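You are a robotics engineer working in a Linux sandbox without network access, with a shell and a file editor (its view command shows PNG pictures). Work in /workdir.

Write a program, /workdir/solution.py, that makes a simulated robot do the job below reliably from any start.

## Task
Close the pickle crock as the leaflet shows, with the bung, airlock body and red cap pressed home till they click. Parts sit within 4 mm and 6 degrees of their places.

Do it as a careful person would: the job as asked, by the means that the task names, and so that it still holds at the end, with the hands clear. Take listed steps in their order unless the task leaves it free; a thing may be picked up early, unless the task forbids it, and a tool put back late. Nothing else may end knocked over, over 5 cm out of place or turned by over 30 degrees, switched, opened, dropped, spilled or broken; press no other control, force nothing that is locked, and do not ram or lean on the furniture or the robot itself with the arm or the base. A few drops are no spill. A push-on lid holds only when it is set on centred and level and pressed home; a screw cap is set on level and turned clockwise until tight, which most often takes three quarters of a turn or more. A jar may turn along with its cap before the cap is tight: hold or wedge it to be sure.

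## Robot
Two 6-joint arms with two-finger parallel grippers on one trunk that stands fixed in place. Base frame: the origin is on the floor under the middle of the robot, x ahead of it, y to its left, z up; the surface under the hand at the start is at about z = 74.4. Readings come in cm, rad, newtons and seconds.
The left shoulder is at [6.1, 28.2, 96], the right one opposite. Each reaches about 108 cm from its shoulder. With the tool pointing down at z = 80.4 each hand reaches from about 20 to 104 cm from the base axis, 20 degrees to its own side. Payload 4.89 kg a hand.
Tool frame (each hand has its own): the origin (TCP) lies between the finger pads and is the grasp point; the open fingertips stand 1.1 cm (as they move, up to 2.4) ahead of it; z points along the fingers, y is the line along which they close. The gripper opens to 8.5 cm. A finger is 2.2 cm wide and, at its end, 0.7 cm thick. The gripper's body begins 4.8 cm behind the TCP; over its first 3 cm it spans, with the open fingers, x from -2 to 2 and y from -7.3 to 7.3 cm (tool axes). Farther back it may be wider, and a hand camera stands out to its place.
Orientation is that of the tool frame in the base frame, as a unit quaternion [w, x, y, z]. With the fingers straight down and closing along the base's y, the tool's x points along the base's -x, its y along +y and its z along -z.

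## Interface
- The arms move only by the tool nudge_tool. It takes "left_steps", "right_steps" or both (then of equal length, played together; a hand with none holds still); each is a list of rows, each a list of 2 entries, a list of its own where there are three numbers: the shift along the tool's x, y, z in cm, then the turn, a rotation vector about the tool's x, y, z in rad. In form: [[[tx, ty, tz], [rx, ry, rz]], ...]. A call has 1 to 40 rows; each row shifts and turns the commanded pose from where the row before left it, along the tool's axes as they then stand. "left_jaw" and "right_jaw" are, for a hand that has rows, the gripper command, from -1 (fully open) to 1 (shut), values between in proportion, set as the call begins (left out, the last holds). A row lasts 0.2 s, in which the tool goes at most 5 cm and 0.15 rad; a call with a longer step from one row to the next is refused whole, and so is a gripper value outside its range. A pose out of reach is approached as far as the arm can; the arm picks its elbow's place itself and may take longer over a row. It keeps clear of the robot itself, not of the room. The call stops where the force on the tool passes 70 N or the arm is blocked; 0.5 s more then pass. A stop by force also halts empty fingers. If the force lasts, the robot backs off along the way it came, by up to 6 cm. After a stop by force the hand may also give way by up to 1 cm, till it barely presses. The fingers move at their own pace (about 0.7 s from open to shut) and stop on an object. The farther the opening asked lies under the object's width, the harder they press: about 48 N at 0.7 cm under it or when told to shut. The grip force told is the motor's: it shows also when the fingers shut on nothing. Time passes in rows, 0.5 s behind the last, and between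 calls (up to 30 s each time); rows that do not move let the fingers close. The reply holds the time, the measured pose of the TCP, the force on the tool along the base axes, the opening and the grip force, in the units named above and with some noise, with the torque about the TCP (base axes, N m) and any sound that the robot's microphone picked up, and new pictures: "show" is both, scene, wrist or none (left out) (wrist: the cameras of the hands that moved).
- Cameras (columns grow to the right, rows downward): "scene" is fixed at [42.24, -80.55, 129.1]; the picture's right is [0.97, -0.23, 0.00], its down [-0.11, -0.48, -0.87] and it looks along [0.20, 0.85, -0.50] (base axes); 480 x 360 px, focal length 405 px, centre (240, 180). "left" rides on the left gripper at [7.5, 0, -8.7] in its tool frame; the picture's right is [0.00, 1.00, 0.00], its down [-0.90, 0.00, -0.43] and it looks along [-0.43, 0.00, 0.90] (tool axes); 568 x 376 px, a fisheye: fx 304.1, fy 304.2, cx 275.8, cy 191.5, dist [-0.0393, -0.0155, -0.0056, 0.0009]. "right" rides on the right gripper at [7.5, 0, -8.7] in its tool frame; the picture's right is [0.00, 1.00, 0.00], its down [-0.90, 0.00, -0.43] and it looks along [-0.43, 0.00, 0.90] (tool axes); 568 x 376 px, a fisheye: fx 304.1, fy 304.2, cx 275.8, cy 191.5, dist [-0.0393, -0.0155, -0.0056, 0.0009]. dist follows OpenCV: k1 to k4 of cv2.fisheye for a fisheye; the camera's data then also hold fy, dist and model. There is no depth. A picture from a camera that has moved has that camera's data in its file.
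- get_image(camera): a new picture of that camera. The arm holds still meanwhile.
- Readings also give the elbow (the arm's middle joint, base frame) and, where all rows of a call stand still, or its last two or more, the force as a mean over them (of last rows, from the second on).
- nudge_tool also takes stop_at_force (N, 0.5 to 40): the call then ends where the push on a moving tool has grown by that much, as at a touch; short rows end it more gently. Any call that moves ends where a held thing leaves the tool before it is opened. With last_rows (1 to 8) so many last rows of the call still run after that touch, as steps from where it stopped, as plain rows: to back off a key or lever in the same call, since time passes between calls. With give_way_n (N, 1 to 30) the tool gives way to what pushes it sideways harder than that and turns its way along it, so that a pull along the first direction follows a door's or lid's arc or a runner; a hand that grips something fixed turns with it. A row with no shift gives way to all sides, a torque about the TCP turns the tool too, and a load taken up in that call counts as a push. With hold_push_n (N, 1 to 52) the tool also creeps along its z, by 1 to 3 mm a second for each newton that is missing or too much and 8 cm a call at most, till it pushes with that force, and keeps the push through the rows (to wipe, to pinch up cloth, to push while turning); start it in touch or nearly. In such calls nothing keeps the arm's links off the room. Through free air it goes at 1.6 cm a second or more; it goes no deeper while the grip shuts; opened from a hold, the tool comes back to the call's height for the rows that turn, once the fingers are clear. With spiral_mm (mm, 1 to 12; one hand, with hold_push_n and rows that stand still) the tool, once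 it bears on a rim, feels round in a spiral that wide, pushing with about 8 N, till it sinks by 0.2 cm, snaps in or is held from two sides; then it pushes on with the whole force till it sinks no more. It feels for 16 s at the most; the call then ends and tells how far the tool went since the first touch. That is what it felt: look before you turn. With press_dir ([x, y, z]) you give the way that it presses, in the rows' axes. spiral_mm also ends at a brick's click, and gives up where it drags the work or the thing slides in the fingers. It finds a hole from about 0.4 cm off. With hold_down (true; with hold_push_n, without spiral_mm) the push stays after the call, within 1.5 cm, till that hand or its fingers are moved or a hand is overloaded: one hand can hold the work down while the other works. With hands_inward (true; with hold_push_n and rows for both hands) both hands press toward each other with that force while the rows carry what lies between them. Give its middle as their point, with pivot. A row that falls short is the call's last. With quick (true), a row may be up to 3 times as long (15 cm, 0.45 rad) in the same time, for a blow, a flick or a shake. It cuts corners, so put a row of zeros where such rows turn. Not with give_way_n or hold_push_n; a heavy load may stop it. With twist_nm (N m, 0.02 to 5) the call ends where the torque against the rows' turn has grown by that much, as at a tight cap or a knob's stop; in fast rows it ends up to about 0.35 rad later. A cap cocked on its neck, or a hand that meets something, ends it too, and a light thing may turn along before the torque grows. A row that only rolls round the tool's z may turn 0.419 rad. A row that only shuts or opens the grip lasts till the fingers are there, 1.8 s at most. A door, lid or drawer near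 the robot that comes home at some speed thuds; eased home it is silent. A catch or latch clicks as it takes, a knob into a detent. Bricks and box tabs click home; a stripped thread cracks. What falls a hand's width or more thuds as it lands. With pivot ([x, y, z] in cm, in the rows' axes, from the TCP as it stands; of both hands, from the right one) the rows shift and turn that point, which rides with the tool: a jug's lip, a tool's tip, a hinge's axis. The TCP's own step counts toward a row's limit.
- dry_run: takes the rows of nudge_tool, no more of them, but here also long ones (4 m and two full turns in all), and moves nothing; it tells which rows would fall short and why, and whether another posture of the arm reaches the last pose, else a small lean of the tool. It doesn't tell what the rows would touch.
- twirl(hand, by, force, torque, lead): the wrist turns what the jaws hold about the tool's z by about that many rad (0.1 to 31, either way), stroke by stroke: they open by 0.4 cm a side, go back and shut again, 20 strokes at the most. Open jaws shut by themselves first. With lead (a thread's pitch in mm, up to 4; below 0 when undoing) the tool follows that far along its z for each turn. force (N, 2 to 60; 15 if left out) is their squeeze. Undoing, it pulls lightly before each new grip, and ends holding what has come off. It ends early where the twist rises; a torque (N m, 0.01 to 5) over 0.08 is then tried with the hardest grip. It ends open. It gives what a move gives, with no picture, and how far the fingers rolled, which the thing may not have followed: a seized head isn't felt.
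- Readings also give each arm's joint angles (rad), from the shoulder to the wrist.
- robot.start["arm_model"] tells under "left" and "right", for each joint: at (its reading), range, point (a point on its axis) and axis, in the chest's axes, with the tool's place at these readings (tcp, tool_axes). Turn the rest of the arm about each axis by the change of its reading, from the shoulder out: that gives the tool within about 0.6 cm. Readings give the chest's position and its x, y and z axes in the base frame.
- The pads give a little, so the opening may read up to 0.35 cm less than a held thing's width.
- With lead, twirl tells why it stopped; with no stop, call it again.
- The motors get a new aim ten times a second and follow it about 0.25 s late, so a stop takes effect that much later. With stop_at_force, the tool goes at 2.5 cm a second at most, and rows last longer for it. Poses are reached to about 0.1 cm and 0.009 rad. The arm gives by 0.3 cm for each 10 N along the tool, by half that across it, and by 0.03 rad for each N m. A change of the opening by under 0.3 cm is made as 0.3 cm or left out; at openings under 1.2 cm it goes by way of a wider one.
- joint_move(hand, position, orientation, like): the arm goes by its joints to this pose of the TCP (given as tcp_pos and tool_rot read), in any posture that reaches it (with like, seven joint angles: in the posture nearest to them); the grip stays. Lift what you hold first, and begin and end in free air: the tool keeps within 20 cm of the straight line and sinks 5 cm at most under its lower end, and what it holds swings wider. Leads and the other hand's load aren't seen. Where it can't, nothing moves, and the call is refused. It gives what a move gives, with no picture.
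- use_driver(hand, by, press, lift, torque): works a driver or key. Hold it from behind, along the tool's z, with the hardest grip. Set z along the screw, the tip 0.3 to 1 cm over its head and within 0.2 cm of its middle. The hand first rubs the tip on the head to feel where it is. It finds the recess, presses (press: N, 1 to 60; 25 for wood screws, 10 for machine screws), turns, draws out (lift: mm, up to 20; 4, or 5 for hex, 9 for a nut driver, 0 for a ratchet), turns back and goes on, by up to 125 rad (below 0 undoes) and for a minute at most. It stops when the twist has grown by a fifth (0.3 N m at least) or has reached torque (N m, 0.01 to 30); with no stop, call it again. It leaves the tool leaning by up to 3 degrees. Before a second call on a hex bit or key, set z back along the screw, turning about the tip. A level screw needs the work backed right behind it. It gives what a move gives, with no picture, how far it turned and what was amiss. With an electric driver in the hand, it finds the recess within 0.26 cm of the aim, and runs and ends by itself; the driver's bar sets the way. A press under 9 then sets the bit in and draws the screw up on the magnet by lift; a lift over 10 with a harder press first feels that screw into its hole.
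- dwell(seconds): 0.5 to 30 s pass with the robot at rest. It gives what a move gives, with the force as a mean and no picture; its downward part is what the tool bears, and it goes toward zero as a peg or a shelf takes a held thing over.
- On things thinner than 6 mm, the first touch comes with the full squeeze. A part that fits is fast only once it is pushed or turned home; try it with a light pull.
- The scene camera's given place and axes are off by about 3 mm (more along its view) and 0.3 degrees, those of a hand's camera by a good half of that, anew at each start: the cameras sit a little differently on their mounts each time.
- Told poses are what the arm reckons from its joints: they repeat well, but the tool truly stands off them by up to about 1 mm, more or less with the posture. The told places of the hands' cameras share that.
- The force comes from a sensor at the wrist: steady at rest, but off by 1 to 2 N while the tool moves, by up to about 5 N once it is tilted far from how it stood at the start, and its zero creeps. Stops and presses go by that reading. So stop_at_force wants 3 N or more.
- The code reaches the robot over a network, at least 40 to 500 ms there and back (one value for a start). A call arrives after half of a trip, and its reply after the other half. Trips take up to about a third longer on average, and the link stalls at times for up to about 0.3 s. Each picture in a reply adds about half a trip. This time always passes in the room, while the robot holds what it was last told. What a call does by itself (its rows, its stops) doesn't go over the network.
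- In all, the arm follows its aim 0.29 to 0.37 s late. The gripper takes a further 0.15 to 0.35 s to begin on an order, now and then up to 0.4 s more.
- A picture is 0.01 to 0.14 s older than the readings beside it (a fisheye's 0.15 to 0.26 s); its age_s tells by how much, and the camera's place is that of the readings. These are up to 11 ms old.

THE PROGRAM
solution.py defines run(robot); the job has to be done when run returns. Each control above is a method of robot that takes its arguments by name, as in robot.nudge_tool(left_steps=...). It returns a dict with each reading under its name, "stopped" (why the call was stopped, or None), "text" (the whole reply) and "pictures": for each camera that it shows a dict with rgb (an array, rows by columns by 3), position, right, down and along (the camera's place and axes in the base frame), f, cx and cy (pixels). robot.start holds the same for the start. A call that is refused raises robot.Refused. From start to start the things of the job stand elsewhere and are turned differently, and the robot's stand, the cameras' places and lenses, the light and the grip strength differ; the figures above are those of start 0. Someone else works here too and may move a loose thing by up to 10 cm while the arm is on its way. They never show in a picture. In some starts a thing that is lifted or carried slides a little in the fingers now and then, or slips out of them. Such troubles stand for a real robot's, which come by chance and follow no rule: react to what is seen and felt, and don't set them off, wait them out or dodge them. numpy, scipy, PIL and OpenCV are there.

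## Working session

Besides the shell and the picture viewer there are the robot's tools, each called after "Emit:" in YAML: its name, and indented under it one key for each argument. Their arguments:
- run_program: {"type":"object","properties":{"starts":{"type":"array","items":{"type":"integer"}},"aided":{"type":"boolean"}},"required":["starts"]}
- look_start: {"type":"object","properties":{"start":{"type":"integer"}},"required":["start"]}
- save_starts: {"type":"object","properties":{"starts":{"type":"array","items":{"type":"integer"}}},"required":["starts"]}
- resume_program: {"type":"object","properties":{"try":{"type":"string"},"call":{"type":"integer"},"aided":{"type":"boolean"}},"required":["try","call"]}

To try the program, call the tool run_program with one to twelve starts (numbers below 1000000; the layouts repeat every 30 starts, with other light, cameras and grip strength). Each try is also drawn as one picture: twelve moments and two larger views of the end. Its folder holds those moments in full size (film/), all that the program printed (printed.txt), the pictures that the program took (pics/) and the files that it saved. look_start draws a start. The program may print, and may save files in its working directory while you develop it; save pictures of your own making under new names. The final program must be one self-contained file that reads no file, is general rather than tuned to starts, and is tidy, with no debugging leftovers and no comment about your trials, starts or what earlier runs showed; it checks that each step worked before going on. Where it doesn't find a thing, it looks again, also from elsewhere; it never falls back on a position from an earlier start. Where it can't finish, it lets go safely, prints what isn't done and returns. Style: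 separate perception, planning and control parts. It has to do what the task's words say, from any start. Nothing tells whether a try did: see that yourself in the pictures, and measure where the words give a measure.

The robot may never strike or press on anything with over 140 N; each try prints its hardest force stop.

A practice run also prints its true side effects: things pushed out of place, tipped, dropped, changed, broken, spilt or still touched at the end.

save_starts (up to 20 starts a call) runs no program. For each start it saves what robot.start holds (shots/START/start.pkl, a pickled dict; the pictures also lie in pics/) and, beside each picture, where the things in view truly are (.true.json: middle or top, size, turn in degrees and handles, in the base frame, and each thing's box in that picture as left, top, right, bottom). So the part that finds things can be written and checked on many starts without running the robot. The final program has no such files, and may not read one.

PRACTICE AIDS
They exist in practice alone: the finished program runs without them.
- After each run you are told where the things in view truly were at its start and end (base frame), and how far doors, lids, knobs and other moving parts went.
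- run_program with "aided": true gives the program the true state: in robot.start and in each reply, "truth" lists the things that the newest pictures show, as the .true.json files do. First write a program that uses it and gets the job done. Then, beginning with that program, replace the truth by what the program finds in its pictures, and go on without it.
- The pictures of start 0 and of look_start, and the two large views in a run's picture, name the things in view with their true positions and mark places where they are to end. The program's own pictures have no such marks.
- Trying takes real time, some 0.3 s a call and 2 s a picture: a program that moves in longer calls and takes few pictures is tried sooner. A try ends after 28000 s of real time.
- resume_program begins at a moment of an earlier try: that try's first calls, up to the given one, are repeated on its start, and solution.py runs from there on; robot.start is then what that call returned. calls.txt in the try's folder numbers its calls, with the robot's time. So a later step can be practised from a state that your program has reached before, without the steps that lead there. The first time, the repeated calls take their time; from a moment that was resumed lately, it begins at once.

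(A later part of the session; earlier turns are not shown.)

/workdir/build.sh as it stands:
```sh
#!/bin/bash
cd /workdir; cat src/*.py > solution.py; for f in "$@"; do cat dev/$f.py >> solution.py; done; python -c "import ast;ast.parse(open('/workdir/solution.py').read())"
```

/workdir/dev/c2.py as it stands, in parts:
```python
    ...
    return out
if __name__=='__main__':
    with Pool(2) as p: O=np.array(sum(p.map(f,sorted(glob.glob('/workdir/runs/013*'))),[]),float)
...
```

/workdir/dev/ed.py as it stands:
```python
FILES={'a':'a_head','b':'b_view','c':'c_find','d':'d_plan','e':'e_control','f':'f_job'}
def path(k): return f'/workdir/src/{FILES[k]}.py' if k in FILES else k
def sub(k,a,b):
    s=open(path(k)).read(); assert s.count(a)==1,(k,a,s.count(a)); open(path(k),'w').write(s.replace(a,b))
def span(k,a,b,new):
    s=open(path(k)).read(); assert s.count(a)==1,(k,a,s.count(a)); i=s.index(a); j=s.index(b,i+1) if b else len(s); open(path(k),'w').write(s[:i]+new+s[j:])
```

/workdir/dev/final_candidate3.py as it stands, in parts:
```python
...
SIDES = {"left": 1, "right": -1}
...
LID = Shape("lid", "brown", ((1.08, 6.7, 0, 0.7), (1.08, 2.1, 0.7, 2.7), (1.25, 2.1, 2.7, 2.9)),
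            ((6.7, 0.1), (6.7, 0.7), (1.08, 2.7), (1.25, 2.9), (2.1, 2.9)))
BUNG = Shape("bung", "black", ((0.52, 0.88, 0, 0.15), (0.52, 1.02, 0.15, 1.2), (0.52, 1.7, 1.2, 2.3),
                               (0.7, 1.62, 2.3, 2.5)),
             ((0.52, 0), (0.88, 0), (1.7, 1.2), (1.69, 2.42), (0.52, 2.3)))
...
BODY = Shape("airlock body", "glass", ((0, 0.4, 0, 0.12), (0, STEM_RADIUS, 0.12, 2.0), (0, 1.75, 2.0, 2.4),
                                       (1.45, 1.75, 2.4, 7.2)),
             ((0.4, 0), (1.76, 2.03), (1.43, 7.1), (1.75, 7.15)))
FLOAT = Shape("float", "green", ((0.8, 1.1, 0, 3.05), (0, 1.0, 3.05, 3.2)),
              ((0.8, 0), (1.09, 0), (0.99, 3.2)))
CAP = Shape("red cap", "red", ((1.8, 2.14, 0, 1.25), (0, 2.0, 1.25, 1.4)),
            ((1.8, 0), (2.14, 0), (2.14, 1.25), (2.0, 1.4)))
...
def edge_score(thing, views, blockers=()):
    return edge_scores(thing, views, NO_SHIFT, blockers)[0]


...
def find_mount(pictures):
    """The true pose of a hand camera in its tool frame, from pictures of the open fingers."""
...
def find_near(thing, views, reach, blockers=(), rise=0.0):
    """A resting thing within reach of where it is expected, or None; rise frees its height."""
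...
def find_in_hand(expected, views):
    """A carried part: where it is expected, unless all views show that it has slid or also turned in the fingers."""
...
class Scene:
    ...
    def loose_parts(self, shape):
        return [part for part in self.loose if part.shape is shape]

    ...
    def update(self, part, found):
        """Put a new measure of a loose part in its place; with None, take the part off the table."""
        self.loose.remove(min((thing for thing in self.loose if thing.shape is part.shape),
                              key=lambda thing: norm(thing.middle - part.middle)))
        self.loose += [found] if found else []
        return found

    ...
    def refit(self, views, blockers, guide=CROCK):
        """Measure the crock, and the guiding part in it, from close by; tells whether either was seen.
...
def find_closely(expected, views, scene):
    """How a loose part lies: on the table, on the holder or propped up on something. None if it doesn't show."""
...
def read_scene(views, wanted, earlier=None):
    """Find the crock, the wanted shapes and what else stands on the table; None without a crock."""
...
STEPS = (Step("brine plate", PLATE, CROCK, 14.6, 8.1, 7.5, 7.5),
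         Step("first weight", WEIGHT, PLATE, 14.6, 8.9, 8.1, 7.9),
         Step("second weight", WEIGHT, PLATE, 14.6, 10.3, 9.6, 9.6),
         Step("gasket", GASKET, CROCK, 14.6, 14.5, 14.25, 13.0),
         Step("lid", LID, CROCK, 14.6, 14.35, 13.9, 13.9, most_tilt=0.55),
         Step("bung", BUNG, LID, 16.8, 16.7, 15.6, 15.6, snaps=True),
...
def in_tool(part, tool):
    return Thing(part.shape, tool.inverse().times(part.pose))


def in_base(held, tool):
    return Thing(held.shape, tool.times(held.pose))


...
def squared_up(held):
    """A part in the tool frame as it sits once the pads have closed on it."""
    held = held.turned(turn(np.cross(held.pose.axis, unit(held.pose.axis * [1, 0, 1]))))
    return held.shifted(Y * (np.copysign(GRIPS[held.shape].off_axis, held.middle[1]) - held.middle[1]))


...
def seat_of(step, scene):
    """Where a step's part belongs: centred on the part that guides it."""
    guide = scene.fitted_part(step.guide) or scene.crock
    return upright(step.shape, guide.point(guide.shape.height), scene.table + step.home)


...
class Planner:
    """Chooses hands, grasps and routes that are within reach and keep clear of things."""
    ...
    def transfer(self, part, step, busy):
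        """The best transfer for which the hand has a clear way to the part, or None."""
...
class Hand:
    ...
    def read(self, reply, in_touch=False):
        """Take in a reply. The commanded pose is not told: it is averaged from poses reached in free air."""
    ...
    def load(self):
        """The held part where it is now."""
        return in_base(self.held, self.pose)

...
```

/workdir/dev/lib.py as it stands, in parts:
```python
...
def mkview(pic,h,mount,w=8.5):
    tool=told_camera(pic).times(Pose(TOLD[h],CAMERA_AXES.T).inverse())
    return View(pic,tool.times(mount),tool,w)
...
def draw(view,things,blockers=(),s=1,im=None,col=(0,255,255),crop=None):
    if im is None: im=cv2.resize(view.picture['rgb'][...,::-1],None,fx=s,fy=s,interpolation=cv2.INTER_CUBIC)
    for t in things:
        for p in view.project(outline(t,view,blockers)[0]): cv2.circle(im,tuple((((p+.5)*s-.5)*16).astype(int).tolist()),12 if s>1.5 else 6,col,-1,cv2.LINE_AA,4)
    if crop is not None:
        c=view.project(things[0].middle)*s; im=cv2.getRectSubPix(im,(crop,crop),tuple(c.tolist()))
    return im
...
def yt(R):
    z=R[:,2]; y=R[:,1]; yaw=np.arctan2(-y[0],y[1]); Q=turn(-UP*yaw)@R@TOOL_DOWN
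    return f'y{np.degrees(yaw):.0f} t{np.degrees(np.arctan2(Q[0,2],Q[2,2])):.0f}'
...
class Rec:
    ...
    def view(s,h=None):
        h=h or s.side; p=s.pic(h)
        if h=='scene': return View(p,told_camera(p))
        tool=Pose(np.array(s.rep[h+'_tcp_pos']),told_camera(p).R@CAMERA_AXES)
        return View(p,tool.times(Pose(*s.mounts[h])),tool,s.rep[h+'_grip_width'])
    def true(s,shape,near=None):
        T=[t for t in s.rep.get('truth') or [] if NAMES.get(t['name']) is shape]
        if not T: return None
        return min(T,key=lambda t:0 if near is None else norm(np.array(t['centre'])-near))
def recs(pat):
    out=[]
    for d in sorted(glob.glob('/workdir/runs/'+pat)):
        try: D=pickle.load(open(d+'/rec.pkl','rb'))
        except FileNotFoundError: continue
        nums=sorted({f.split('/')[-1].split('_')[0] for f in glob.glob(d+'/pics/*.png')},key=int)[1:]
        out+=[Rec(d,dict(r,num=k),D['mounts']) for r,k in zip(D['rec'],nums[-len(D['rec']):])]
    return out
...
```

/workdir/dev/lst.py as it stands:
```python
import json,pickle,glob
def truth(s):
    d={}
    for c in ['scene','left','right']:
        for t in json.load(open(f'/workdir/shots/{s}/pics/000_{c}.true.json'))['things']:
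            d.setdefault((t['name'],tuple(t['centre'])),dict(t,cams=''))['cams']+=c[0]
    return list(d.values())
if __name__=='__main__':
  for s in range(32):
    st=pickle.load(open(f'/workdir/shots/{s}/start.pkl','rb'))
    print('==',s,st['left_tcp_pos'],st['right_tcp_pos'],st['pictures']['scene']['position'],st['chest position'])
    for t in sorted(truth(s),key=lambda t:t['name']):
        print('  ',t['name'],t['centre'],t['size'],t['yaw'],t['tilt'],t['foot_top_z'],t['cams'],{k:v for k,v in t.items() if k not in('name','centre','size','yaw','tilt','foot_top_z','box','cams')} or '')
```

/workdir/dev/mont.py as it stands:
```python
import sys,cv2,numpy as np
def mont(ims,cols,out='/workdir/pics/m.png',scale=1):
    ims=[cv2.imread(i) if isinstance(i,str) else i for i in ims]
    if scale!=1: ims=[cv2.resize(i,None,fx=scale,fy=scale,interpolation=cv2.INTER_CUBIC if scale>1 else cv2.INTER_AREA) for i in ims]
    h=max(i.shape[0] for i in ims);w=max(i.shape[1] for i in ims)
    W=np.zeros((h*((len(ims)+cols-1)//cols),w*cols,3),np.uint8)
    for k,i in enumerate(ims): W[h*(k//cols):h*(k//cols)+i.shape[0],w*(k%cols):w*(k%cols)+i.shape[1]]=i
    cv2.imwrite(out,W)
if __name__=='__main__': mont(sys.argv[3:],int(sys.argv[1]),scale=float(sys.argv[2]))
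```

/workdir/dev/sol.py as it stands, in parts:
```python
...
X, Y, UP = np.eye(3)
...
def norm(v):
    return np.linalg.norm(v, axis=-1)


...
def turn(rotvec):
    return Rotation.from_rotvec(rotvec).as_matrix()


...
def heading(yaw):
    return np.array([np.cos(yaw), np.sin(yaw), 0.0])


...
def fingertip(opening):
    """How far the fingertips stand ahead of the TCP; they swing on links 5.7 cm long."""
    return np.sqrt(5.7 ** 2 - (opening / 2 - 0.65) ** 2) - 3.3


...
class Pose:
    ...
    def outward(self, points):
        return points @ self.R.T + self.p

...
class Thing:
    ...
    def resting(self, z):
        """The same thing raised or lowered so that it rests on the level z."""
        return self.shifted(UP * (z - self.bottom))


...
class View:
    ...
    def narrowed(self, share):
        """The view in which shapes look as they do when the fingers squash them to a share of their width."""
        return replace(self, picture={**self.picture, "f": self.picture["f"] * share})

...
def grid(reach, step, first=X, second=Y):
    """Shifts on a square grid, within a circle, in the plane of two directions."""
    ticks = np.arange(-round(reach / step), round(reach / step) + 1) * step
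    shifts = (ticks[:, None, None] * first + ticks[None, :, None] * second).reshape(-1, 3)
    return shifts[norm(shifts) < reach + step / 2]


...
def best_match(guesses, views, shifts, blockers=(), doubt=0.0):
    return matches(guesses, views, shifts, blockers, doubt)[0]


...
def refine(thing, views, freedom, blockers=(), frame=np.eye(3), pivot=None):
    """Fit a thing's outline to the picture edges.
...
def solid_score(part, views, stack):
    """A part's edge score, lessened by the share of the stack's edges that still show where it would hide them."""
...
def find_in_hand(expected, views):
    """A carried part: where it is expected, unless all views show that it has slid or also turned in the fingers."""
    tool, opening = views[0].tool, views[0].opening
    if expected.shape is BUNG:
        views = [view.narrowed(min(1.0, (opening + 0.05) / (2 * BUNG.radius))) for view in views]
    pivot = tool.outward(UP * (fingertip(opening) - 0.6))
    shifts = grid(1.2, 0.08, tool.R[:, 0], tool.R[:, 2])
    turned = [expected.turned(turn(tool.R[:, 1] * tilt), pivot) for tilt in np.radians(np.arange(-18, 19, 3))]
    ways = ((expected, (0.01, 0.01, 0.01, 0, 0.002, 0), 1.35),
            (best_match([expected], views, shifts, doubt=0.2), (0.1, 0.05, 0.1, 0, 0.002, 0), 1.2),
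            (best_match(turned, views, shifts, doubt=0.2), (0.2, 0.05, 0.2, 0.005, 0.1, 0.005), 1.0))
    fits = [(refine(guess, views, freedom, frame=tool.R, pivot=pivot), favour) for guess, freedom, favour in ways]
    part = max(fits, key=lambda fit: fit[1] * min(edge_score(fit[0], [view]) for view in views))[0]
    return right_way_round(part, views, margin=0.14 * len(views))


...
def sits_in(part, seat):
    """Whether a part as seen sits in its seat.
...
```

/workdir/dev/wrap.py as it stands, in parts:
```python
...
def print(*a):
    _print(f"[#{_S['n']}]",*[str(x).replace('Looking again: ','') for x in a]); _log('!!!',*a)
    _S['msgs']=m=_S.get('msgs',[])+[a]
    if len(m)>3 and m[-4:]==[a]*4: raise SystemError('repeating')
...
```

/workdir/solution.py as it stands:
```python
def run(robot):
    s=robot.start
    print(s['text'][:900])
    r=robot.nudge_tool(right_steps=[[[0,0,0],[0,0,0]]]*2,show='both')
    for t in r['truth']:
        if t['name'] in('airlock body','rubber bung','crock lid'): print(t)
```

Emit:
resume_program:
  try: "046_start900022"
  call: 148
  aided: true

```text
start 900022: the program ran to its end; ended at 338 s after 1 calls; force stops 0; side effects: pk lock is still touched; picture: runs/048_start900022/film.png
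truly, at the start (base frame, cm): pickle crock middle [64.1, 12.1, 81.5], turned -99.0 degrees; brine plate middle [52.5, 28.2, 76.7], turned 100.0 degrees; crock weight middle [84.2, 52.6, 75.1], turned -25.0 degrees; crock weight middle [71.6, 49.9, 75.1], turned 75.0 degrees; crock gasket middle [82.9, 35.4, 74.7], turned 1.0 degrees; crock lid middle [91.4, 13.1, 75.7], turned -64.0 degrees; airlock float middle [70.0, 27.4, 75.8], turned -107.0 degrees; rubber bung middle [96.2, -2.0, 75.5], turned -2.0 degrees; airlock body middle [79.1, 3.6, 76.0], turned -172.0 degrees; airlock cap middle [55.1, -7.0, 74.9], turned -18.0 degrees; airlock holder middle [83.6, -4.9, 75.4], turned -77.0 degrees
truly, at the end (base frame, cm): pickle crock middle [64.1, 12.1, 81.5], turned -99.0 degrees; crock gasket middle [64.1, 12.0, 87.7], turned -15.0 degrees; crock lid middle [64.2, 12.2, 89.6], turned -64.0 degrees; airlock float middle [70.0, 27.4, 75.8], turned -107.0 degrees; rubber bung middle [64.2, 12.2, 91.1], turned 14.0 degrees; airlock body middle [63.8, 12.0, 95.9], turned -135.0 degrees; airlock cap middle [55.1, -7.0, 74.9], turned -18.0 degrees; airlock holder middle [83.6, -4.9, 75.4], turned -77.0 degrees
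time: 336.7
left_tcp_pos: [35.02, 39.08, 109.95]
left_tool_rot: [-0.001, 0.001, 1.0, 0.001]
left_force: [-0.2, 0.8, 0.7]
left_wrist_torque: [-0.11, -0.03, 0.0]
left_grip_width: 8.53
left_grip_force: 0.1
left_joint angles: [-0.375, -0.578, 0.0, 2.084, 1.506, 1.573, -0.377]
left_elbow: [-15.31, 32.9, 131.59]
right_tcp_pos: [62.79, 11.42, 97.45]
right_tool_rot: [0.484, -0.225, 0.836, 0.129]
right_force: [-0.3, -1.9, 2.0]
right_wrist_torque: [0.19, 0.03, 0.25]
right_grip_width: 3.35
right_grip_force: 49.8
right_joint angles: [0.604, 0.635, 0.0, 1.784, 3.468, 1.641, 0.038]
right_elbow: [26.38, -27.09, 130.21]
right joints allow a turn about the tool's z of: [2.967, -2.967]
chest position: [0.01, -0.01, 95.98]
chest axes: [[1.0, 0.0, 0.0], [0.0, 1.0, 0.0], [0.0, 0.0, 1.0]]
stopped in row 3 (right hand): the force on the tool changed by as much as was asked; the commanded pose now lies on the r
{'name': 'crock lid', 'centre': [64.2, 12.2, 89.6], 'size': [13.4, 13.4, 2.9], 'yaw': -64.0, 'tilt': 0, 'foot_top_z': [88.1, 91.0]}
{'name': 'rubber bung', 'centre': [64.2, 12.2, 91.1], 'size': [3.4, 3.4, 2.5], 'yaw': 14.0, 'tilt': 0, 'foot_top_z': [89.8, 92.3]}
{'name': 'airlock body', 'centre': [63.8, 12.0, 95.9], 'size': [3.5, 3.5, 7.2], 'yaw': -135.0, 'tilt': 1, 'foot_top_z': [92.3, 99.6]}
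```

```bash
cd /workdir && ./build.sh && cmp solution.py dev/final_candidate3.py; cat > dev/b22.py <<'E'
from lib import *
d='046_start900022'
def pic(n):
    p=json.load(open(f'/workdir/runs/{d}/pics/{n}.json')); p['rgb']=np.ascontiguousarray(cv2.imread(f'/workdir/runs/{d}/pics/{n}.png')[...,::-1]); return p
K='000 001 002 004 005'.split()
M={h:find_mount([pic(f'{k}_{h}') for k in K]) for h in SIDES}
SV=[mkview(pic(f'{k}_{h}'),h,M[h]) for h in SIDES for k in K]
sc=read_scene(SV,[s.shape for s in STEPS])
V=lambda n,w=8.5: mkview(pic(n+'_right'),'right',M['right'],w)
sc.refit([mkview(pic('028_left'),'left',M['left'])],[])
sc.loose=[t for t in sc.loose if t.shape in (BODY,FLOAT,CAP)]
for s in STEPS[:6]: sc.fitted.append(seat_of(s,sc))
sc.refit([V('144')],[],LID); sc.refit([V('144')],[],BUNG)
b=find_closely(sc.loose_parts(BODY)[0],[V('146'),V('148')],sc); sc.update(b,b)
P=Planner(pickle.load(open('/workdir/shots/22/start.pkl','rb'))); P.scene=sc
tr=P.transfer(b,STEPS[6],'right')
f=find_near(b,[V('150',5.1)],1.2,sc.stack)
held=squared_up(in_tool(b,tr.grasp))
E
cat > /tmp/p.py <<'E'
exec(open('b22.py').read())
print('table',sc.table,'bung',sc.fitted[-1].middle,'body',b.middle,f.middle,yt(tr.grasp.R),yt(V('150').tool.R),held.middle,held.pose.axis)
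ims=[]
for n in ('156','167','177','187'):
    v=V(n,3.35); e=in_base(held,v.tool); p=find_in_hand(e,[v])
    print(n,'tool',v.tool.p,yt(v.tool.R),'exp',e.middle,'found',p.middle,'foot shift',p.pose.p-e.pose.p,'sc',edge_score(e,[v]),edge_score(p,[v]))
    ims.append(draw(v,[p],s=3,im=draw(v,[e],s=3,col=(0,0,255)),crop=700))
    if n!='187':
        sc.refit([v],[p],BUNG); print('    crock',sc.crock.middle,'bung',sc.fitted[-1].middle)
mont(ims[:1]+ims[-1:],2)
E
dev/py
```

```text
table 74.16380029518663 bung [64.19  12.303 91.014] body [79.106  3.593 75.914] [79.102  3.623 75.914] y-82 t30 y-82 t30 [0.866 0.    1.869] [-0.866 -0.    -0.5  ]
156 tool [63.073 11.752 99.753] y30 t-60 exp [64.107 12.336 98.069] found [64.29  12.421 98.124] foot shift [0.184 0.085 0.055] sc 0.14085610210586103 0.27469855307530766
    crock [64.07  12.174 81.464] bung [64.218 12.302 91.014]
167 tool [62.821 11.526 99.638] y30 t-60 exp [63.852 12.123 97.957] found [64.036 12.207 98.009] foot shift [0.184 0.085 0.052] sc 0.15906747166620833 0.27109399640542897
    crock [64.064 12.187 81.464] bung [64.263 12.268 91.014]
177 tool [62.75  11.43  99.593] y30 t-60 exp [63.791 12.026 97.919] found [63.974 12.113 97.976] foot shift [0.183 0.086 0.057] sc 0.14167221949768966 0.26484977308491264
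    crock [64.056 12.188 81.464] bung [64.283 12.25  91.014]
187 tool [ 67.723 -11.952  82.931] y30 t30 exp [ 66.265 -12.789  81.74 ] found [ 66.339 -12.753  81.667] foot shift [ 0.074  0.036 -0.073] sc 0.17769107054027927 0.3633059647333938
```

View /workdir/pics/m.png

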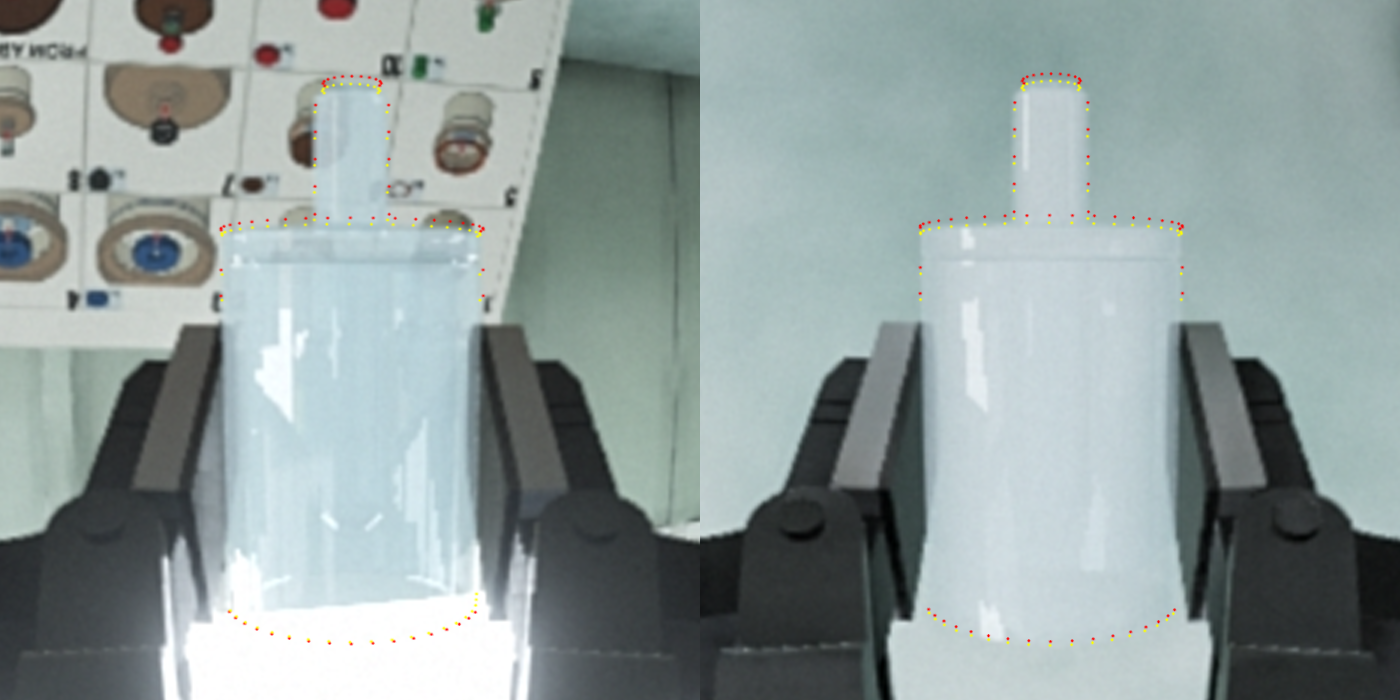

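```bash
cd /workdir && cat > dev/ih.py <<'E'
from lib import *
import collections
def hyps(expected,views):
    tool, opening = views[0].tool, views[0].opening
    if expected.shape is BUNG:
        views = [view.narrowed(min(1.0, (opening + 0.05) / (2 * BUNG.radius))) for view in views]
    pivot = tool.outward(UP * (fingertip(opening) - 0.6))
    shifts = grid(1.2, 0.08, tool.R[:, 0], tool.R[:, 2])
    ax=np.arange(-1.2,1.21,0.04)[:,None]*expected.pose.axis
    turned = [expected.turned(turn(tool.R[:, 1] * tilt), pivot) for tilt in np.radians(np.arange(-18, 19, 3))]
    ways = ((expected, (0.01, 0.01, 0.01, 0, 0.002, 0)),
            (best_match([expected], views, ax, doubt=0.2), (0.01, 0.01, 0.01, 0, 0.002, 0)),
            (best_match([expected], views, shifts, doubt=0.2), (0.1, 0.05, 0.1, 0, 0.002, 0)),
            (best_match(turned, views, shifts, doubt=0.2), (0.2, 0.05, 0.2, 0.005, 0.1, 0.005)))
    F=[refine(g, views, fr, frame=tool.R, pivot=pivot) for g,fr in ways]
    return [(p,edge_score(p,views)) for p in F]
if __name__=='__main__':
    out=[]
    for d in sorted(glob.glob('/workdir/runs/0*')):
        try: R=recs(d.split('/')[-1])
        except Exception as e: continue
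        for r in R:
            if r.held and 'line_up' in r.who and r.rep.get('truth'):
                try: v=r.view()
                except Exception: continue
                e=in_base(r.held,v.tool); t=r.true(e.shape,e.middle)
                if not t or norm(np.array(t['centre'])-e.middle)>2: continue
                out.append((d[-15:],r.num,e.shape.name,np.array(t['centre']),t['tilt'],e.middle,[(p.middle,p.lean,s) for p,s in hyps(e,[v])]))
    pickle.dump(out,open('/tmp/ih.pkl','wb')); print(len(out),collections.Counter(o[2] for o in out))
E
time dev/py ih.py; cat > /tmp/p.py <<'E'
exec(open('b22.py').read())
from ih import hyps
for n in ('156','167','177','187'):
    v=V(n,3.35); e=in_base(held,v.tool)
    print(n,[((p.pose.p-e.pose.p).round(2).tolist(),round(s,3)) for p,s in hyps(e,[v])])
E
dev/py
```

```text
729 Counter({'weight': 235, 'brine plate': 86, 'gasket': 76, 'lid': 72, 'bung': 70, 'airlock body': 68, 'float': 61, 'red cap': 61})
156 [([0.0, -0.0, 0.0], np.float64(0.145)), ([0.0, 0.0, 0.08], np.float64(0.268)), ([0.18, 0.09, 0.06], np.float64(0.275)), ([0.18, 0.08, 0.06], np.float64(0.278))]
167 [([-0.0, 0.0, 0.0], np.float64(0.164)), ([0.0, -0.0, 0.08], np.float64(0.264)), ([0.18, 0.08, 0.05], np.float64(0.271)), ([0.17, 0.08, 0.05], np.float64(0.272))]
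177 [([0.0, -0.0, 0.0], np.float64(0.147)), ([0.0, -0.0, 0.08], np.float64(0.263)), ([0.18, 0.09, 0.06], np.float64(0.265)), ([0.18, 0.08, 0.06], np.float64(0.267))]
187 [([0.0, 0.0, 0.0], np.float64(0.181)), ([0.07, 0.04, -0.0], np.float64(0.339)), ([0.07, 0.04, -0.07], np.float64(0.363)), ([0.08, 0.03, -0.09], np.float64(0.364))]
real	2m22.925s
user	2m14.815s
sys	0m5.279s
```

```bash
cd /workdir && cat > /tmp/p.py <<'E'
import pickle,numpy as np,collections
O=pickle.load(open('/tmp/ih.pkl','rb'))
def pick(o,f): return int(np.argmax([h[2]*k for h,k in zip(o[6],f)]))
def err(o,k): return np.linalg.norm((o[6][k][0]-o[3])[:2])
A=(1.35,0,1.2,1)
for f in (A,(1.35,1.26,1.2,1),(1.35,1.3,1.2,1),(1.45,1.35,1.2,1),(1.55,1.45,1.2,1)):
    print(f)
    for nm in sorted({o[2] for o in O}):
        S=[o for o in O if o[2]==nm]; e=np.array([err(o,pick(o,f)) for o in S])
        print('   %-13s mean %.3f p95 %.2f max %.2f >0.25: %d'%(nm,e.mean(),np.percentile(e,95),e.max(),(e>.25).sum()),sorted(collections.Counter(pick(o,f) for o in S).items()))
B=(1.45,1.35,1.2,1)
for o in O:
    a,b=pick(o,A),pick(o,B)
    if abs(err(o,a)-err(o,b))>.08 or err(o,b)>.3: print(o[0],o[1],o[2],'tilt',o[4],a,b,[(round(float(err(o,k)),2),round(float(o[6][k][2]),2)) for k in range(4)])
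E
dev/py
```

```text
(1.35, 0, 1.2, 1)
   airlock body  mean 0.110 p95 0.22 max 0.79 >0.25: 2 [(0, 34), (2, 33), (3, 1)]
   brine plate   mean 0.076 p95 0.16 max 0.35 >0.25: 1 [(0, 25), (2, 56), (3, 5)]
   bung          mean 0.080 p95 0.17 max 0.21 >0.25: 0 [(0, 36), (2, 32), (3, 2)]
   float         mean 0.071 p95 0.16 max 0.23 >0.25: 0 [(0, 41), (2, 19), (3, 1)]
   gasket        mean 0.091 p95 0.20 max 0.26 >0.25: 1 [(0, 23), (2, 51), (3, 2)]
   lid           mean 0.068 p95 0.14 max 0.20 >0.25: 0 [(0, 31), (2, 31), (3, 10)]
   red cap       mean 0.098 p95 0.23 max 0.45 >0.25: 2 [(0, 33), (2, 27), (3, 1)]
   weight        mean 0.072 p95 0.14 max 0.20 >0.25: 0 [(0, 193), (2, 39), (3, 3)]
(1.35, 1.26, 1.2, 1)
   airlock body  mean 0.111 p95 0.22 max 0.79 >0.25: 2 [(0, 29), (1, 13), (2, 25), (3, 1)]
   brine plate   mean 0.075 p95 0.16 max 0.35 >0.25: 1 [(0, 24), (1, 5), (2, 52), (3, 5)]
   bung          mean 0.079 p95 0.17 max 0.25 >0.25: 0 [(0, 31), (1, 23), (2, 14), (3, 2)]
   float         mean 0.071 p95 0.15 max 0.23 >0.25: 0 [(0, 36), (1, 21), (2, 4)]
   gasket        mean 0.092 p95 0.20 max 0.26 >0.25: 1 [(0, 21), (1, 16), (2, 37), (3, 2)]
   lid           mean 0.071 p95 0.14 max 0.20 >0.25: 0 [(0, 31), (1, 5), (2, 26), (3, 10)]
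   red cap       mean 0.099 p95 0.25 max 0.45 >0.25: 3 [(0, 31), (1, 22), (2, 8)]
   weight        mean 0.072 p95 0.14 max 0.20 >0.25: 0 [(0, 190), (1, 13), (2, 29), (3, 3)]
(1.35, 1.3, 1.2, 1)
   airlock body  mean 0.109 p95 0.22 max 0.79 >0.25: 2 [(0, 26), (1, 20), (2, 22)]
   brine plate   mean 0.075 p95 0.16 max 0.35 >0.25: 1 [(0, 21), (1, 10), (2, 50), (3, 5)]
   bung          mean 0.077 p95 0.17 max 0.25 >0.25: 0 [(0, 27), (1, 32), (2, 9), (3, 2)]
   float         mean 0.072 p95 0.15 max 0.23 >0.25: 0 [(0, 29), (1, 29), (2, 3)]
   gasket        mean 0.090 p95 0.20 max 0.26 >0.25: 1 [(0, 17), (1, 28), (2, 29), (3, 2)]
   lid           mean 0.071 p95 0.14 max 0.20 >0.25: 0 [(0, 23), (1, 16), (2, 23), (3, 10)]
   red cap       mean 0.099 p95 0.25 max 0.45 >0.25: 3 [(0, 26), (1, 27), (2, 8)]
   weight        mean 0.072 p95 0.14 max 0.20 >0.25: 0 [(0, 179), (1, 28), (2, 25), (3, 3)]
(1.45, 1.35, 1.2, 1)
   airlock body  mean 0.103 p95 0.21 max 0.83 >0.25: 2 [(0, 34), (1, 20), (2, 14)]
   brine plate   mean 0.072 p95 0.16 max 0.35 >0.25: 1 [(0, 31), (1, 11), (2, 39), (3, 5)]
   bung          mean 0.074 p95 0.17 max 0.25 >0.25: 0 [(0, 33), (1, 30), (2, 5), (3, 2)]
   float         mean 0.073 p95 0.15 max 0.23 >0.25: 0 [(0, 38), (1, 21), (2, 2)]
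   gasket        mean 0.089 p95 0.18 max 0.26 >0.25: 1 [(0, 26), (1, 27), (2, 21), (3, 2)]
   lid           mean 0.070 p95 0.15 max 0.20 >0.25: 0 [(0, 45), (1, 11), (2, 12), (3, 4)]
   red cap       mean 0.100 p95 0.25 max 0.45 >0.25: 3 [(0, 32), (1, 22), (2, 7)]
   weight        mean 0.070 p95 0.14 max 0.20 >0.25: 0 [(0, 208), (1, 17), (2, 8), (3, 2)]
(1.55, 1.45, 1.2, 1)
   airlock body  mean 0.100 p95 0.21 max 0.83 >0.25: 2 [(0, 37), (1, 23), (2, 8)]
   brine plate   mean 0.068 p95 0.15 max 0.35 >0.25: 1 [(0, 39), (1, 23), (2, 19), (3, 5)]
   bung          mean 0.074 p95 0.17 max 0.25 >0.25: 0 [(0, 33), (1, 34), (2, 1), (3, 2)]
   float         mean 0.075 p95 0.16 max 0.23 >0.25: 0 [(0, 35), (1, 26)]
   gasket        mean 0.094 p95 0.22 max 0.42 >0.25: 2 [(0, 26), (1, 34), (2, 14), (3, 2)]
   lid           mean 0.070 p95 0.15 max 0.20 >0.25: 0 [(0, 47), (1, 15), (2, 8), (3, 2)]
   red cap       mean 0.099 p95 0.25 max 0.45 >0.25: 3 [(0, 32), (1, 23), (2, 6)]
   weight        mean 0.071 p95 0.14 max 0.20 >0.25: 0 [(0, 212), (1, 19), (2, 2), (3, 2)]
uns/010_start24 088 lid tilt 0 2 0 [(0.13, 0.29), (0.13, 0.29), (0.05, 0.35), (0.05, 0.36)]
uns/012_start12 058 weight tilt 0 2 0 [(0.01, 0.45), (0.01, 0.45), (0.09, 0.53), (0.07, 0.53)]
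runs/012_start8 170 airlock body tilt 0 2 1 [(0.05, 0.4), (0.06, 0.44), (0.17, 0.49), (0.17, 0.49)]
runs/014_start1 038 weight tilt 0 2 0 [(0.06, 0.45), (0.06, 0.45), (0.14, 0.52), (0.13, 0.52)]
uns/014_start19 140 airlock body tilt 1 2 0 [(0.12, 0.31), (0.12, 0.23), (0.79, 0.37), (0.79, 0.37)]
uns/014_start19 142 airlock body tilt 1 2 0 [(0.83, 0.29), (0.83, 0.29), (0.25, 0.34), (0.22, 0.38)]
uns/015_start22 167 airlock body tilt 1 2 1 [(0.14, 0.32), (0.14, 0.35), (0.06, 0.36), (0.05, 0.37)]
uns/015_start31 130 bung tilt 0 2 1 [(0.04, 0.27), (0.05, 0.32), (0.13, 0.34), (0.07, 0.34)]
runs/016_start0 018 brine plate tilt 2 3 3 [(0.31, 0.03), (0.31, 0.1), (0.08, 0.15), (0.35, 0.23)]
runs/017_start3 457 red cap tilt 180 2 2 [(0.22, 0.29), (0.22, 0.29), (0.45, 0.48), (0.27, 0.5)]
runs/017_start7 502 red cap tilt 180 3 1 [(0.31, 0.13), (0.31, 0.39), (0.44, 0.41), (0.17, 0.49)]
uns/020_start19 211 red cap tilt 0 2 0 [(0.16, 0.34), (0.16, 0.34), (0.05, 0.41), (0.06, 0.43)]
uns/020_start23 142 airlock body tilt 0 2 1 [(0.11, 0.2), (0.11, 0.33), (0.22, 0.35), (0.04, 0.37)]
uns/022_start24 096 lid tilt 0 2 0 [(0.17, 0.3), (0.16, 0.31), (0.04, 0.36), (0.04, 0.37)]
uns/022_start26 093 lid tilt 0 2 1 [(0.16, 0.28), (0.16, 0.3), (0.07, 0.31), (0.07, 0.36)]
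uns/023_start35 204 airlock body tilt 1 2 1 [(0.03, 0.37), (0.03, 0.4), (0.12, 0.45), (0.14, 0.45)]
```

```bash
cd /workdir && cat > /tmp/e.py <<'E'
from ed import *
sub('c','''    """A carried part: where it is expected, unless all views show that it has slid or also turned in the fingers."""
''','''    """A carried part: where it is expected, unless all views show it slid along its axis, or aside, or also turned."""
''')
sub('c','''    ways = ((expected, (0.01, 0.01, 0.01, 0, 0.002, 0), 1.35),
''','''    firm = (0.01, 0.01, 0.01, 0, 0.002, 0)
    ways = ((expected, firm, 1.45),
            (best_match([expected], views, along_axis, doubt=0.2), firm, 1.35),
''')
sub('c','''    shifts = grid(1.2, 0.08, tool.R[:, 0], tool.R[:, 2])
''','''    along_axis = np.linspace(-1.2, 1.2, 61)[:, None] * expected.pose.axis
    shifts = grid(1.2, 0.08, tool.R[:, 0], tool.R[:, 2])
''')
E
dev/py /tmp/e.py; cat > /tmp/p.py <<'E'
from lib import *
def foc(seat,views,top,stack):
    askew = [seat.resting(top)] + [seat.turned(turn(heading(yaw) * lean)).resting(seat.pose.p[2]) for yaw in np.radians(np.arange(0, 360, 30)) for lean in (0.06, 0.12, 0.2)]
    o=[]
    for guesses, shifts in (([seat], grid(0.5, 0.07)), (askew, grid(1.8, 0.15))):
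        part = refine(best_match(guesses, views, shifts, stack), views, (1, 1, 0.1, 0.02, 0.02, 0), stack)
        o.append('off %s lean %.3f solid %.2f edge %.2f sits %s'%(part.middle-seat.middle,part.lean,solid_score(part,views,stack),edge_score(part,views,stack),sits_in(part,seat)))
    return o
d='045_start900019'
def pic(n):
    p=json.load(open(f'/workdir/runs/{d}/pics/{n}.json')); p['rgb']=np.ascontiguousarray(cv2.imread(f'/workdir/runs/{d}/pics/{n}.png')[...,::-1]); return p
K=sorted({f.split('/')[-1][:3] for f in glob.glob(f'/workdir/runs/{d}/pics/*.png')})[:5]
M={h:find_mount([pic(f'{k}_{h}') for k in K]) for h in SIDES}
sc=read_scene([mkview(pic(f'{k}_{h}'),h,M[h]) for h in SIDES for k in K],[])
for ns in (['028'],['031','033']):
    V=[mkview(pic(n+'_left'),'left',M['left']) for n in ns]; sc.refit(V,[seat_of(STEPS[0],sc)])
    print(ns,sc.crock.middle,*foc(seat_of(STEPS[0],sc),V,sc.table+14.6,sc.stack),sep='\n  ')
E
dev/py
```

```text
['028']
  [80.579 -2.837 80.672]
  off [-0.002  0.013  0.073] lean 0.020 solid 0.16 edge 0.34 sits True
  off [-0.1    0.039  0.333] lean 0.043 solid 0.24 edge 0.37 sits False
['031', '033']
  [80.567 -2.749 80.619]
  off [-0.037  0.039 -0.009] lean 0.008 solid 0.25 edge 0.42 sits True
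  off [-0.095  0.038  0.074] lean 0.016 solid 0.23 edge 0.40 sits True
```

```bash
cd /workdir && cmp solution.py dev/final_candidate3.py && echo same && wc -l solution.py src/*.py && cat build.sh && grep -n "def find_on_crock" -A70 src/c_find.py
```

```text
same
  2141 solution.py
   217 src/a_head.py
   285 src/b_view.py
   508 src/c_find.py
   554 src/d_plan.py
   211 src/e_control.py
   369 src/f_job.py
  4285 total
#!/bin/bash
cd /workdir; cat src/*.py > solution.py; for f in "$@"; do cat dev/$f.py >> solution.py; done; python -c "import ast;ast.parse(open('/workdir/solution.py').read())"
343:def find_on_crock(seat, views, top, stack):
344-    """A part that was let go over its seat: in it, hanging askew, or lying at the height top. None if absent."""
345-    shape = seat.shape
346-    askew = [seat.resting(top)] + [seat.turned(turn(heading(yaw) * lean)).resting(seat.pose.p[2])
347-                                   for yaw in np.radians(np.arange(0, 360, 30)) for lean in (0.06, 0.12, 0.2)]
348-    best, best_score = None, 0.65 * least_score(shape)
349-    for guesses, shifts, favour in (([seat], grid(0.5, 0.07), 1.2), (askew, grid(1.8, 0.15), 1.0)):
350-        part = refine(best_match(guesses, views, shifts, stack), views, (1, 1, 0.1, 0.02, 0.02, 0), stack)
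351-        score = favour * solid_score(part, views, stack)
352-        if score > best_score and (shape not in (GASKET, FLOAT) or colour_share(part, views, stack) > 0.25):
353-            best, best_score = part, score
354-    return best
355-
356-
357-@dataclass
358-class Scene:
359-    """What is known: the crock with the parts set in it, the loose parts, and what is to be left alone."""
360-    crock: Thing
361-    fitted: list
362-    loose: list
363-    fixtures: list
364-
365-    @property
366-    def table(self):
367-        return self.crock.pose.p[2]
368-
369-    @property
370-    def stack(self):
371-        return [self.crock, *self.fitted]
372-
373-    def chart(self, views, level=0.0):
374-        """A map of the worktop, or of a level over it, as far as the views show it past the crock and the leaflet."""
375-        return TableMap(views, self.table + level, self.stack + self.fixed(LEAFLET))
376-
377-    def fixed(self, shape):
378-        return [thing for thing in self.fixtures if thing.shape is shape]
379-
380-    def things(self, without=()):
381-        return [thing for thing in self.stack + self.loose + self.fixtures if thing not in without]
382-
383-    def fitted_part(self, shape):
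384-        return next((part for part in self.fitted if part.shape is shape), None)
385-
386-    def loose_parts(self, shape):
387-        return [part for part in self.loose if part.shape is shape]
388-
389-    def on_crock(self, part):
390-        return part.middle[2] > self.table + CROCK.height / 2
391-
392-    def move_crock(self, crock):
393-        """Take over a new measure of the crock; its foot gives the level of the table."""
394-        shift = crock.pose.p - self.crock.pose.p
395-        self.fitted = [part.shifted(shift) for part in self.fitted]
396-        self.loose = [part.shifted(shift * UP) for part in self.loose]
397-        self.crock = crock
398-
399-    def update(self, part, found):
400-        """Put a new measure of a loose part in its place; with None, take the part off the table."""
401-        self.loose.remove(min((thing for thing in self.loose if thing.shape is part.shape),
402-                              key=lambda thing: norm(thing.middle - part.middle)))
403-        self.loose += [found] if found else []
404-        return found
405-
406-    def crock_elsewhere(self, view, held):
407-        """The crock's best match within the distance that it may have been moved, with its score."""
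408-        guesses = [self.crock.shifted(shift) for shift in grid(10.5, 3)]
409-        crock = refine(best_match(guesses, [view], grid(2.2, 0.2), held), [view], (1, 1, 0, 0, 0, 0), held)
410-        inside = [part.shifted(crock.pose.p - self.crock.pose.p) for part in self.fitted]
411-        return crock, edge_score(crock, [view], inside + held) * (len(outline(crock, view)[0]) > 2 * FEW_POINTS)
412-
413-    def follow_crock(self, views, held):
```

```bash
cd /workdir && grep -n "def find_in_hand" -A60 src/c_find.py; ls dev; ls | head -30
```

```text
314:def find_in_hand(expected, views):
315-    """A carried part: where it is expected, unless all views show it slid along its axis, or aside, or also turned."""
316-    tool, opening = views[0].tool, views[0].opening
317-    if expected.shape is BUNG:
318-        views = [view.narrowed(min(1.0, (opening + 0.05) / (2 * BUNG.radius))) for view in views]
319-    pivot = tool.outward(UP * (fingertip(opening) - 0.6))
320-    along_axis = np.linspace(-1.2, 1.2, 61)[:, None] * expected.pose.axis
321-    shifts = grid(1.2, 0.08, tool.R[:, 0], tool.R[:, 2])
322-    turned = [expected.turned(turn(tool.R[:, 1] * tilt), pivot) for tilt in np.radians(np.arange(-18, 19, 3))]
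323-    firm = (0.01, 0.01, 0.01, 0, 0.002, 0)
324-    ways = ((expected, firm, 1.45),
325-            (best_match([expected], views, along_axis, doubt=0.2), firm, 1.35),
326-            (best_match([expected], views, shifts, doubt=0.2), (0.1, 0.05, 0.1, 0, 0.002, 0), 1.2),
327-            (best_match(turned, views, shifts, doubt=0.2), (0.2, 0.05, 0.2, 0.005, 0.1, 0.005), 1.0))
328-    fits = [(refine(guess, views, freedom, frame=tool.R, pivot=pivot), favour) for guess, freedom, favour in ways]
329-    part = max(fits, key=lambda fit: fit[1] * min(edge_score(fit[0], [view]) for view in views))[0]
330-    return right_way_round(part, views, margin=0.14 * len(views))
331-
332-
333-def colour_share(thing, views, blockers=()):
334-    """How much (0 to 1) a round thing's colour shows where the thing is taken to be."""
335-    ring = np.array([heading(yaw) for yaw in np.linspace(0, 2 * np.pi, 24, endpoint=False)])
336-    points = thing.pose.outward(np.concatenate([ring * (inner + outer) / 2 + UP * high
337-                                                for inner, outer, _, high in thing.shape.tubes]))
338-    shares = [likeness(thing.shape.colour, sample(view.colours, view.project(points)))[view.sees(points, blockers)]
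339-              for view in views]
340-    return np.concatenate([*shares, [0.0]]).mean()
341-
342-
343-def find_on_crock(seat, views, top, stack):
344-    """A part that was let go over its seat: in it, hanging askew, or lying at the height top. None if absent."""
345-    shape = seat.shape
346-    askew = [seat.resting(top)] + [seat.turned(turn(heading(yaw) * lean)).resting(seat.pose.p[2])
347-                                   for yaw in np.radians(np.arange(0, 360, 30)) for lean in (0.06, 0.12, 0.2)]
348-    best, best_score = None, 0.65 * least_score(shape)
349-    for guesses, shifts, favour in (([seat], grid(0.5, 0.07), 1.2), (askew, grid(1.8, 0.15), 1.0)):
350-        part = refine(best_match(guesses, views, shifts, stack), views, (1, 1, 0.1, 0.02, 0.02, 0), stack)
351-        score = favour * solid_score(part, views, stack)
352-        if score > best_score and (shape not in (GASKET, FLOAT) or colour_share(part, views, stack) > 0.25):
353-            best, best_score = part, score
354-    return best
355-
356-
357-@dataclass
358-class Scene:
359-    """What is known: the crock with the parts set in it, the loose parts, and what is to be left alone."""
360-    crock: Thing
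361-    fitted: list
362-    loose: list
363-    fixtures: list
364-
365-    @property
366-    def table(self):
367-        return self.crock.pose.p[2]
368-
369-    @property
370-    def stack(self):
371-        return [self.crock, *self.fitted]
372-
373-    def chart(self, views, level=0.0):
374-        """A map of the worktop, or of a level over it, as far as the views show it past the crock and the leaflet."""
always.py
b1.py
b10.py
b11.py
b12.py
b2.py
b22.py
b3.py
b4.py
b5.py
b6.py
b7.py
b8.py
b9.py
base.py
c1.py
c2.py
c3.py
c4.py
c5.py
c6.py
cam.py
capx.py
e1.py
e2.py
e3.py
e4.py
ed.py
f1.py
final_candidate1.py
final_candidate2.py
final_candidate3.py
first.py
fitrims.py
ft.py
h1.py
h2.py
hough.py
ih.py
inject.py
inside.py
l2.py
l3.py
lg.sh
lib.py
lst.py
mont.py
o1.py
p1.py
p2.py
p3.py
p4.py
p5.py
p6.py
pdrop.py
pl1.py
pl2.py
pres.py
py
q1.py
q2.py
q3.py
s1.py
s2.py
s3.py
sol.py
t1.py
t2.py
t3.py
t4.py
tilt.py
v1.py
v2.py
v3.py
v4.py
v5.py
w1.py
w2.py
wrap.py
x1.py
build.sh
dev
pics
runs
shots
solution.py
src
start0
```

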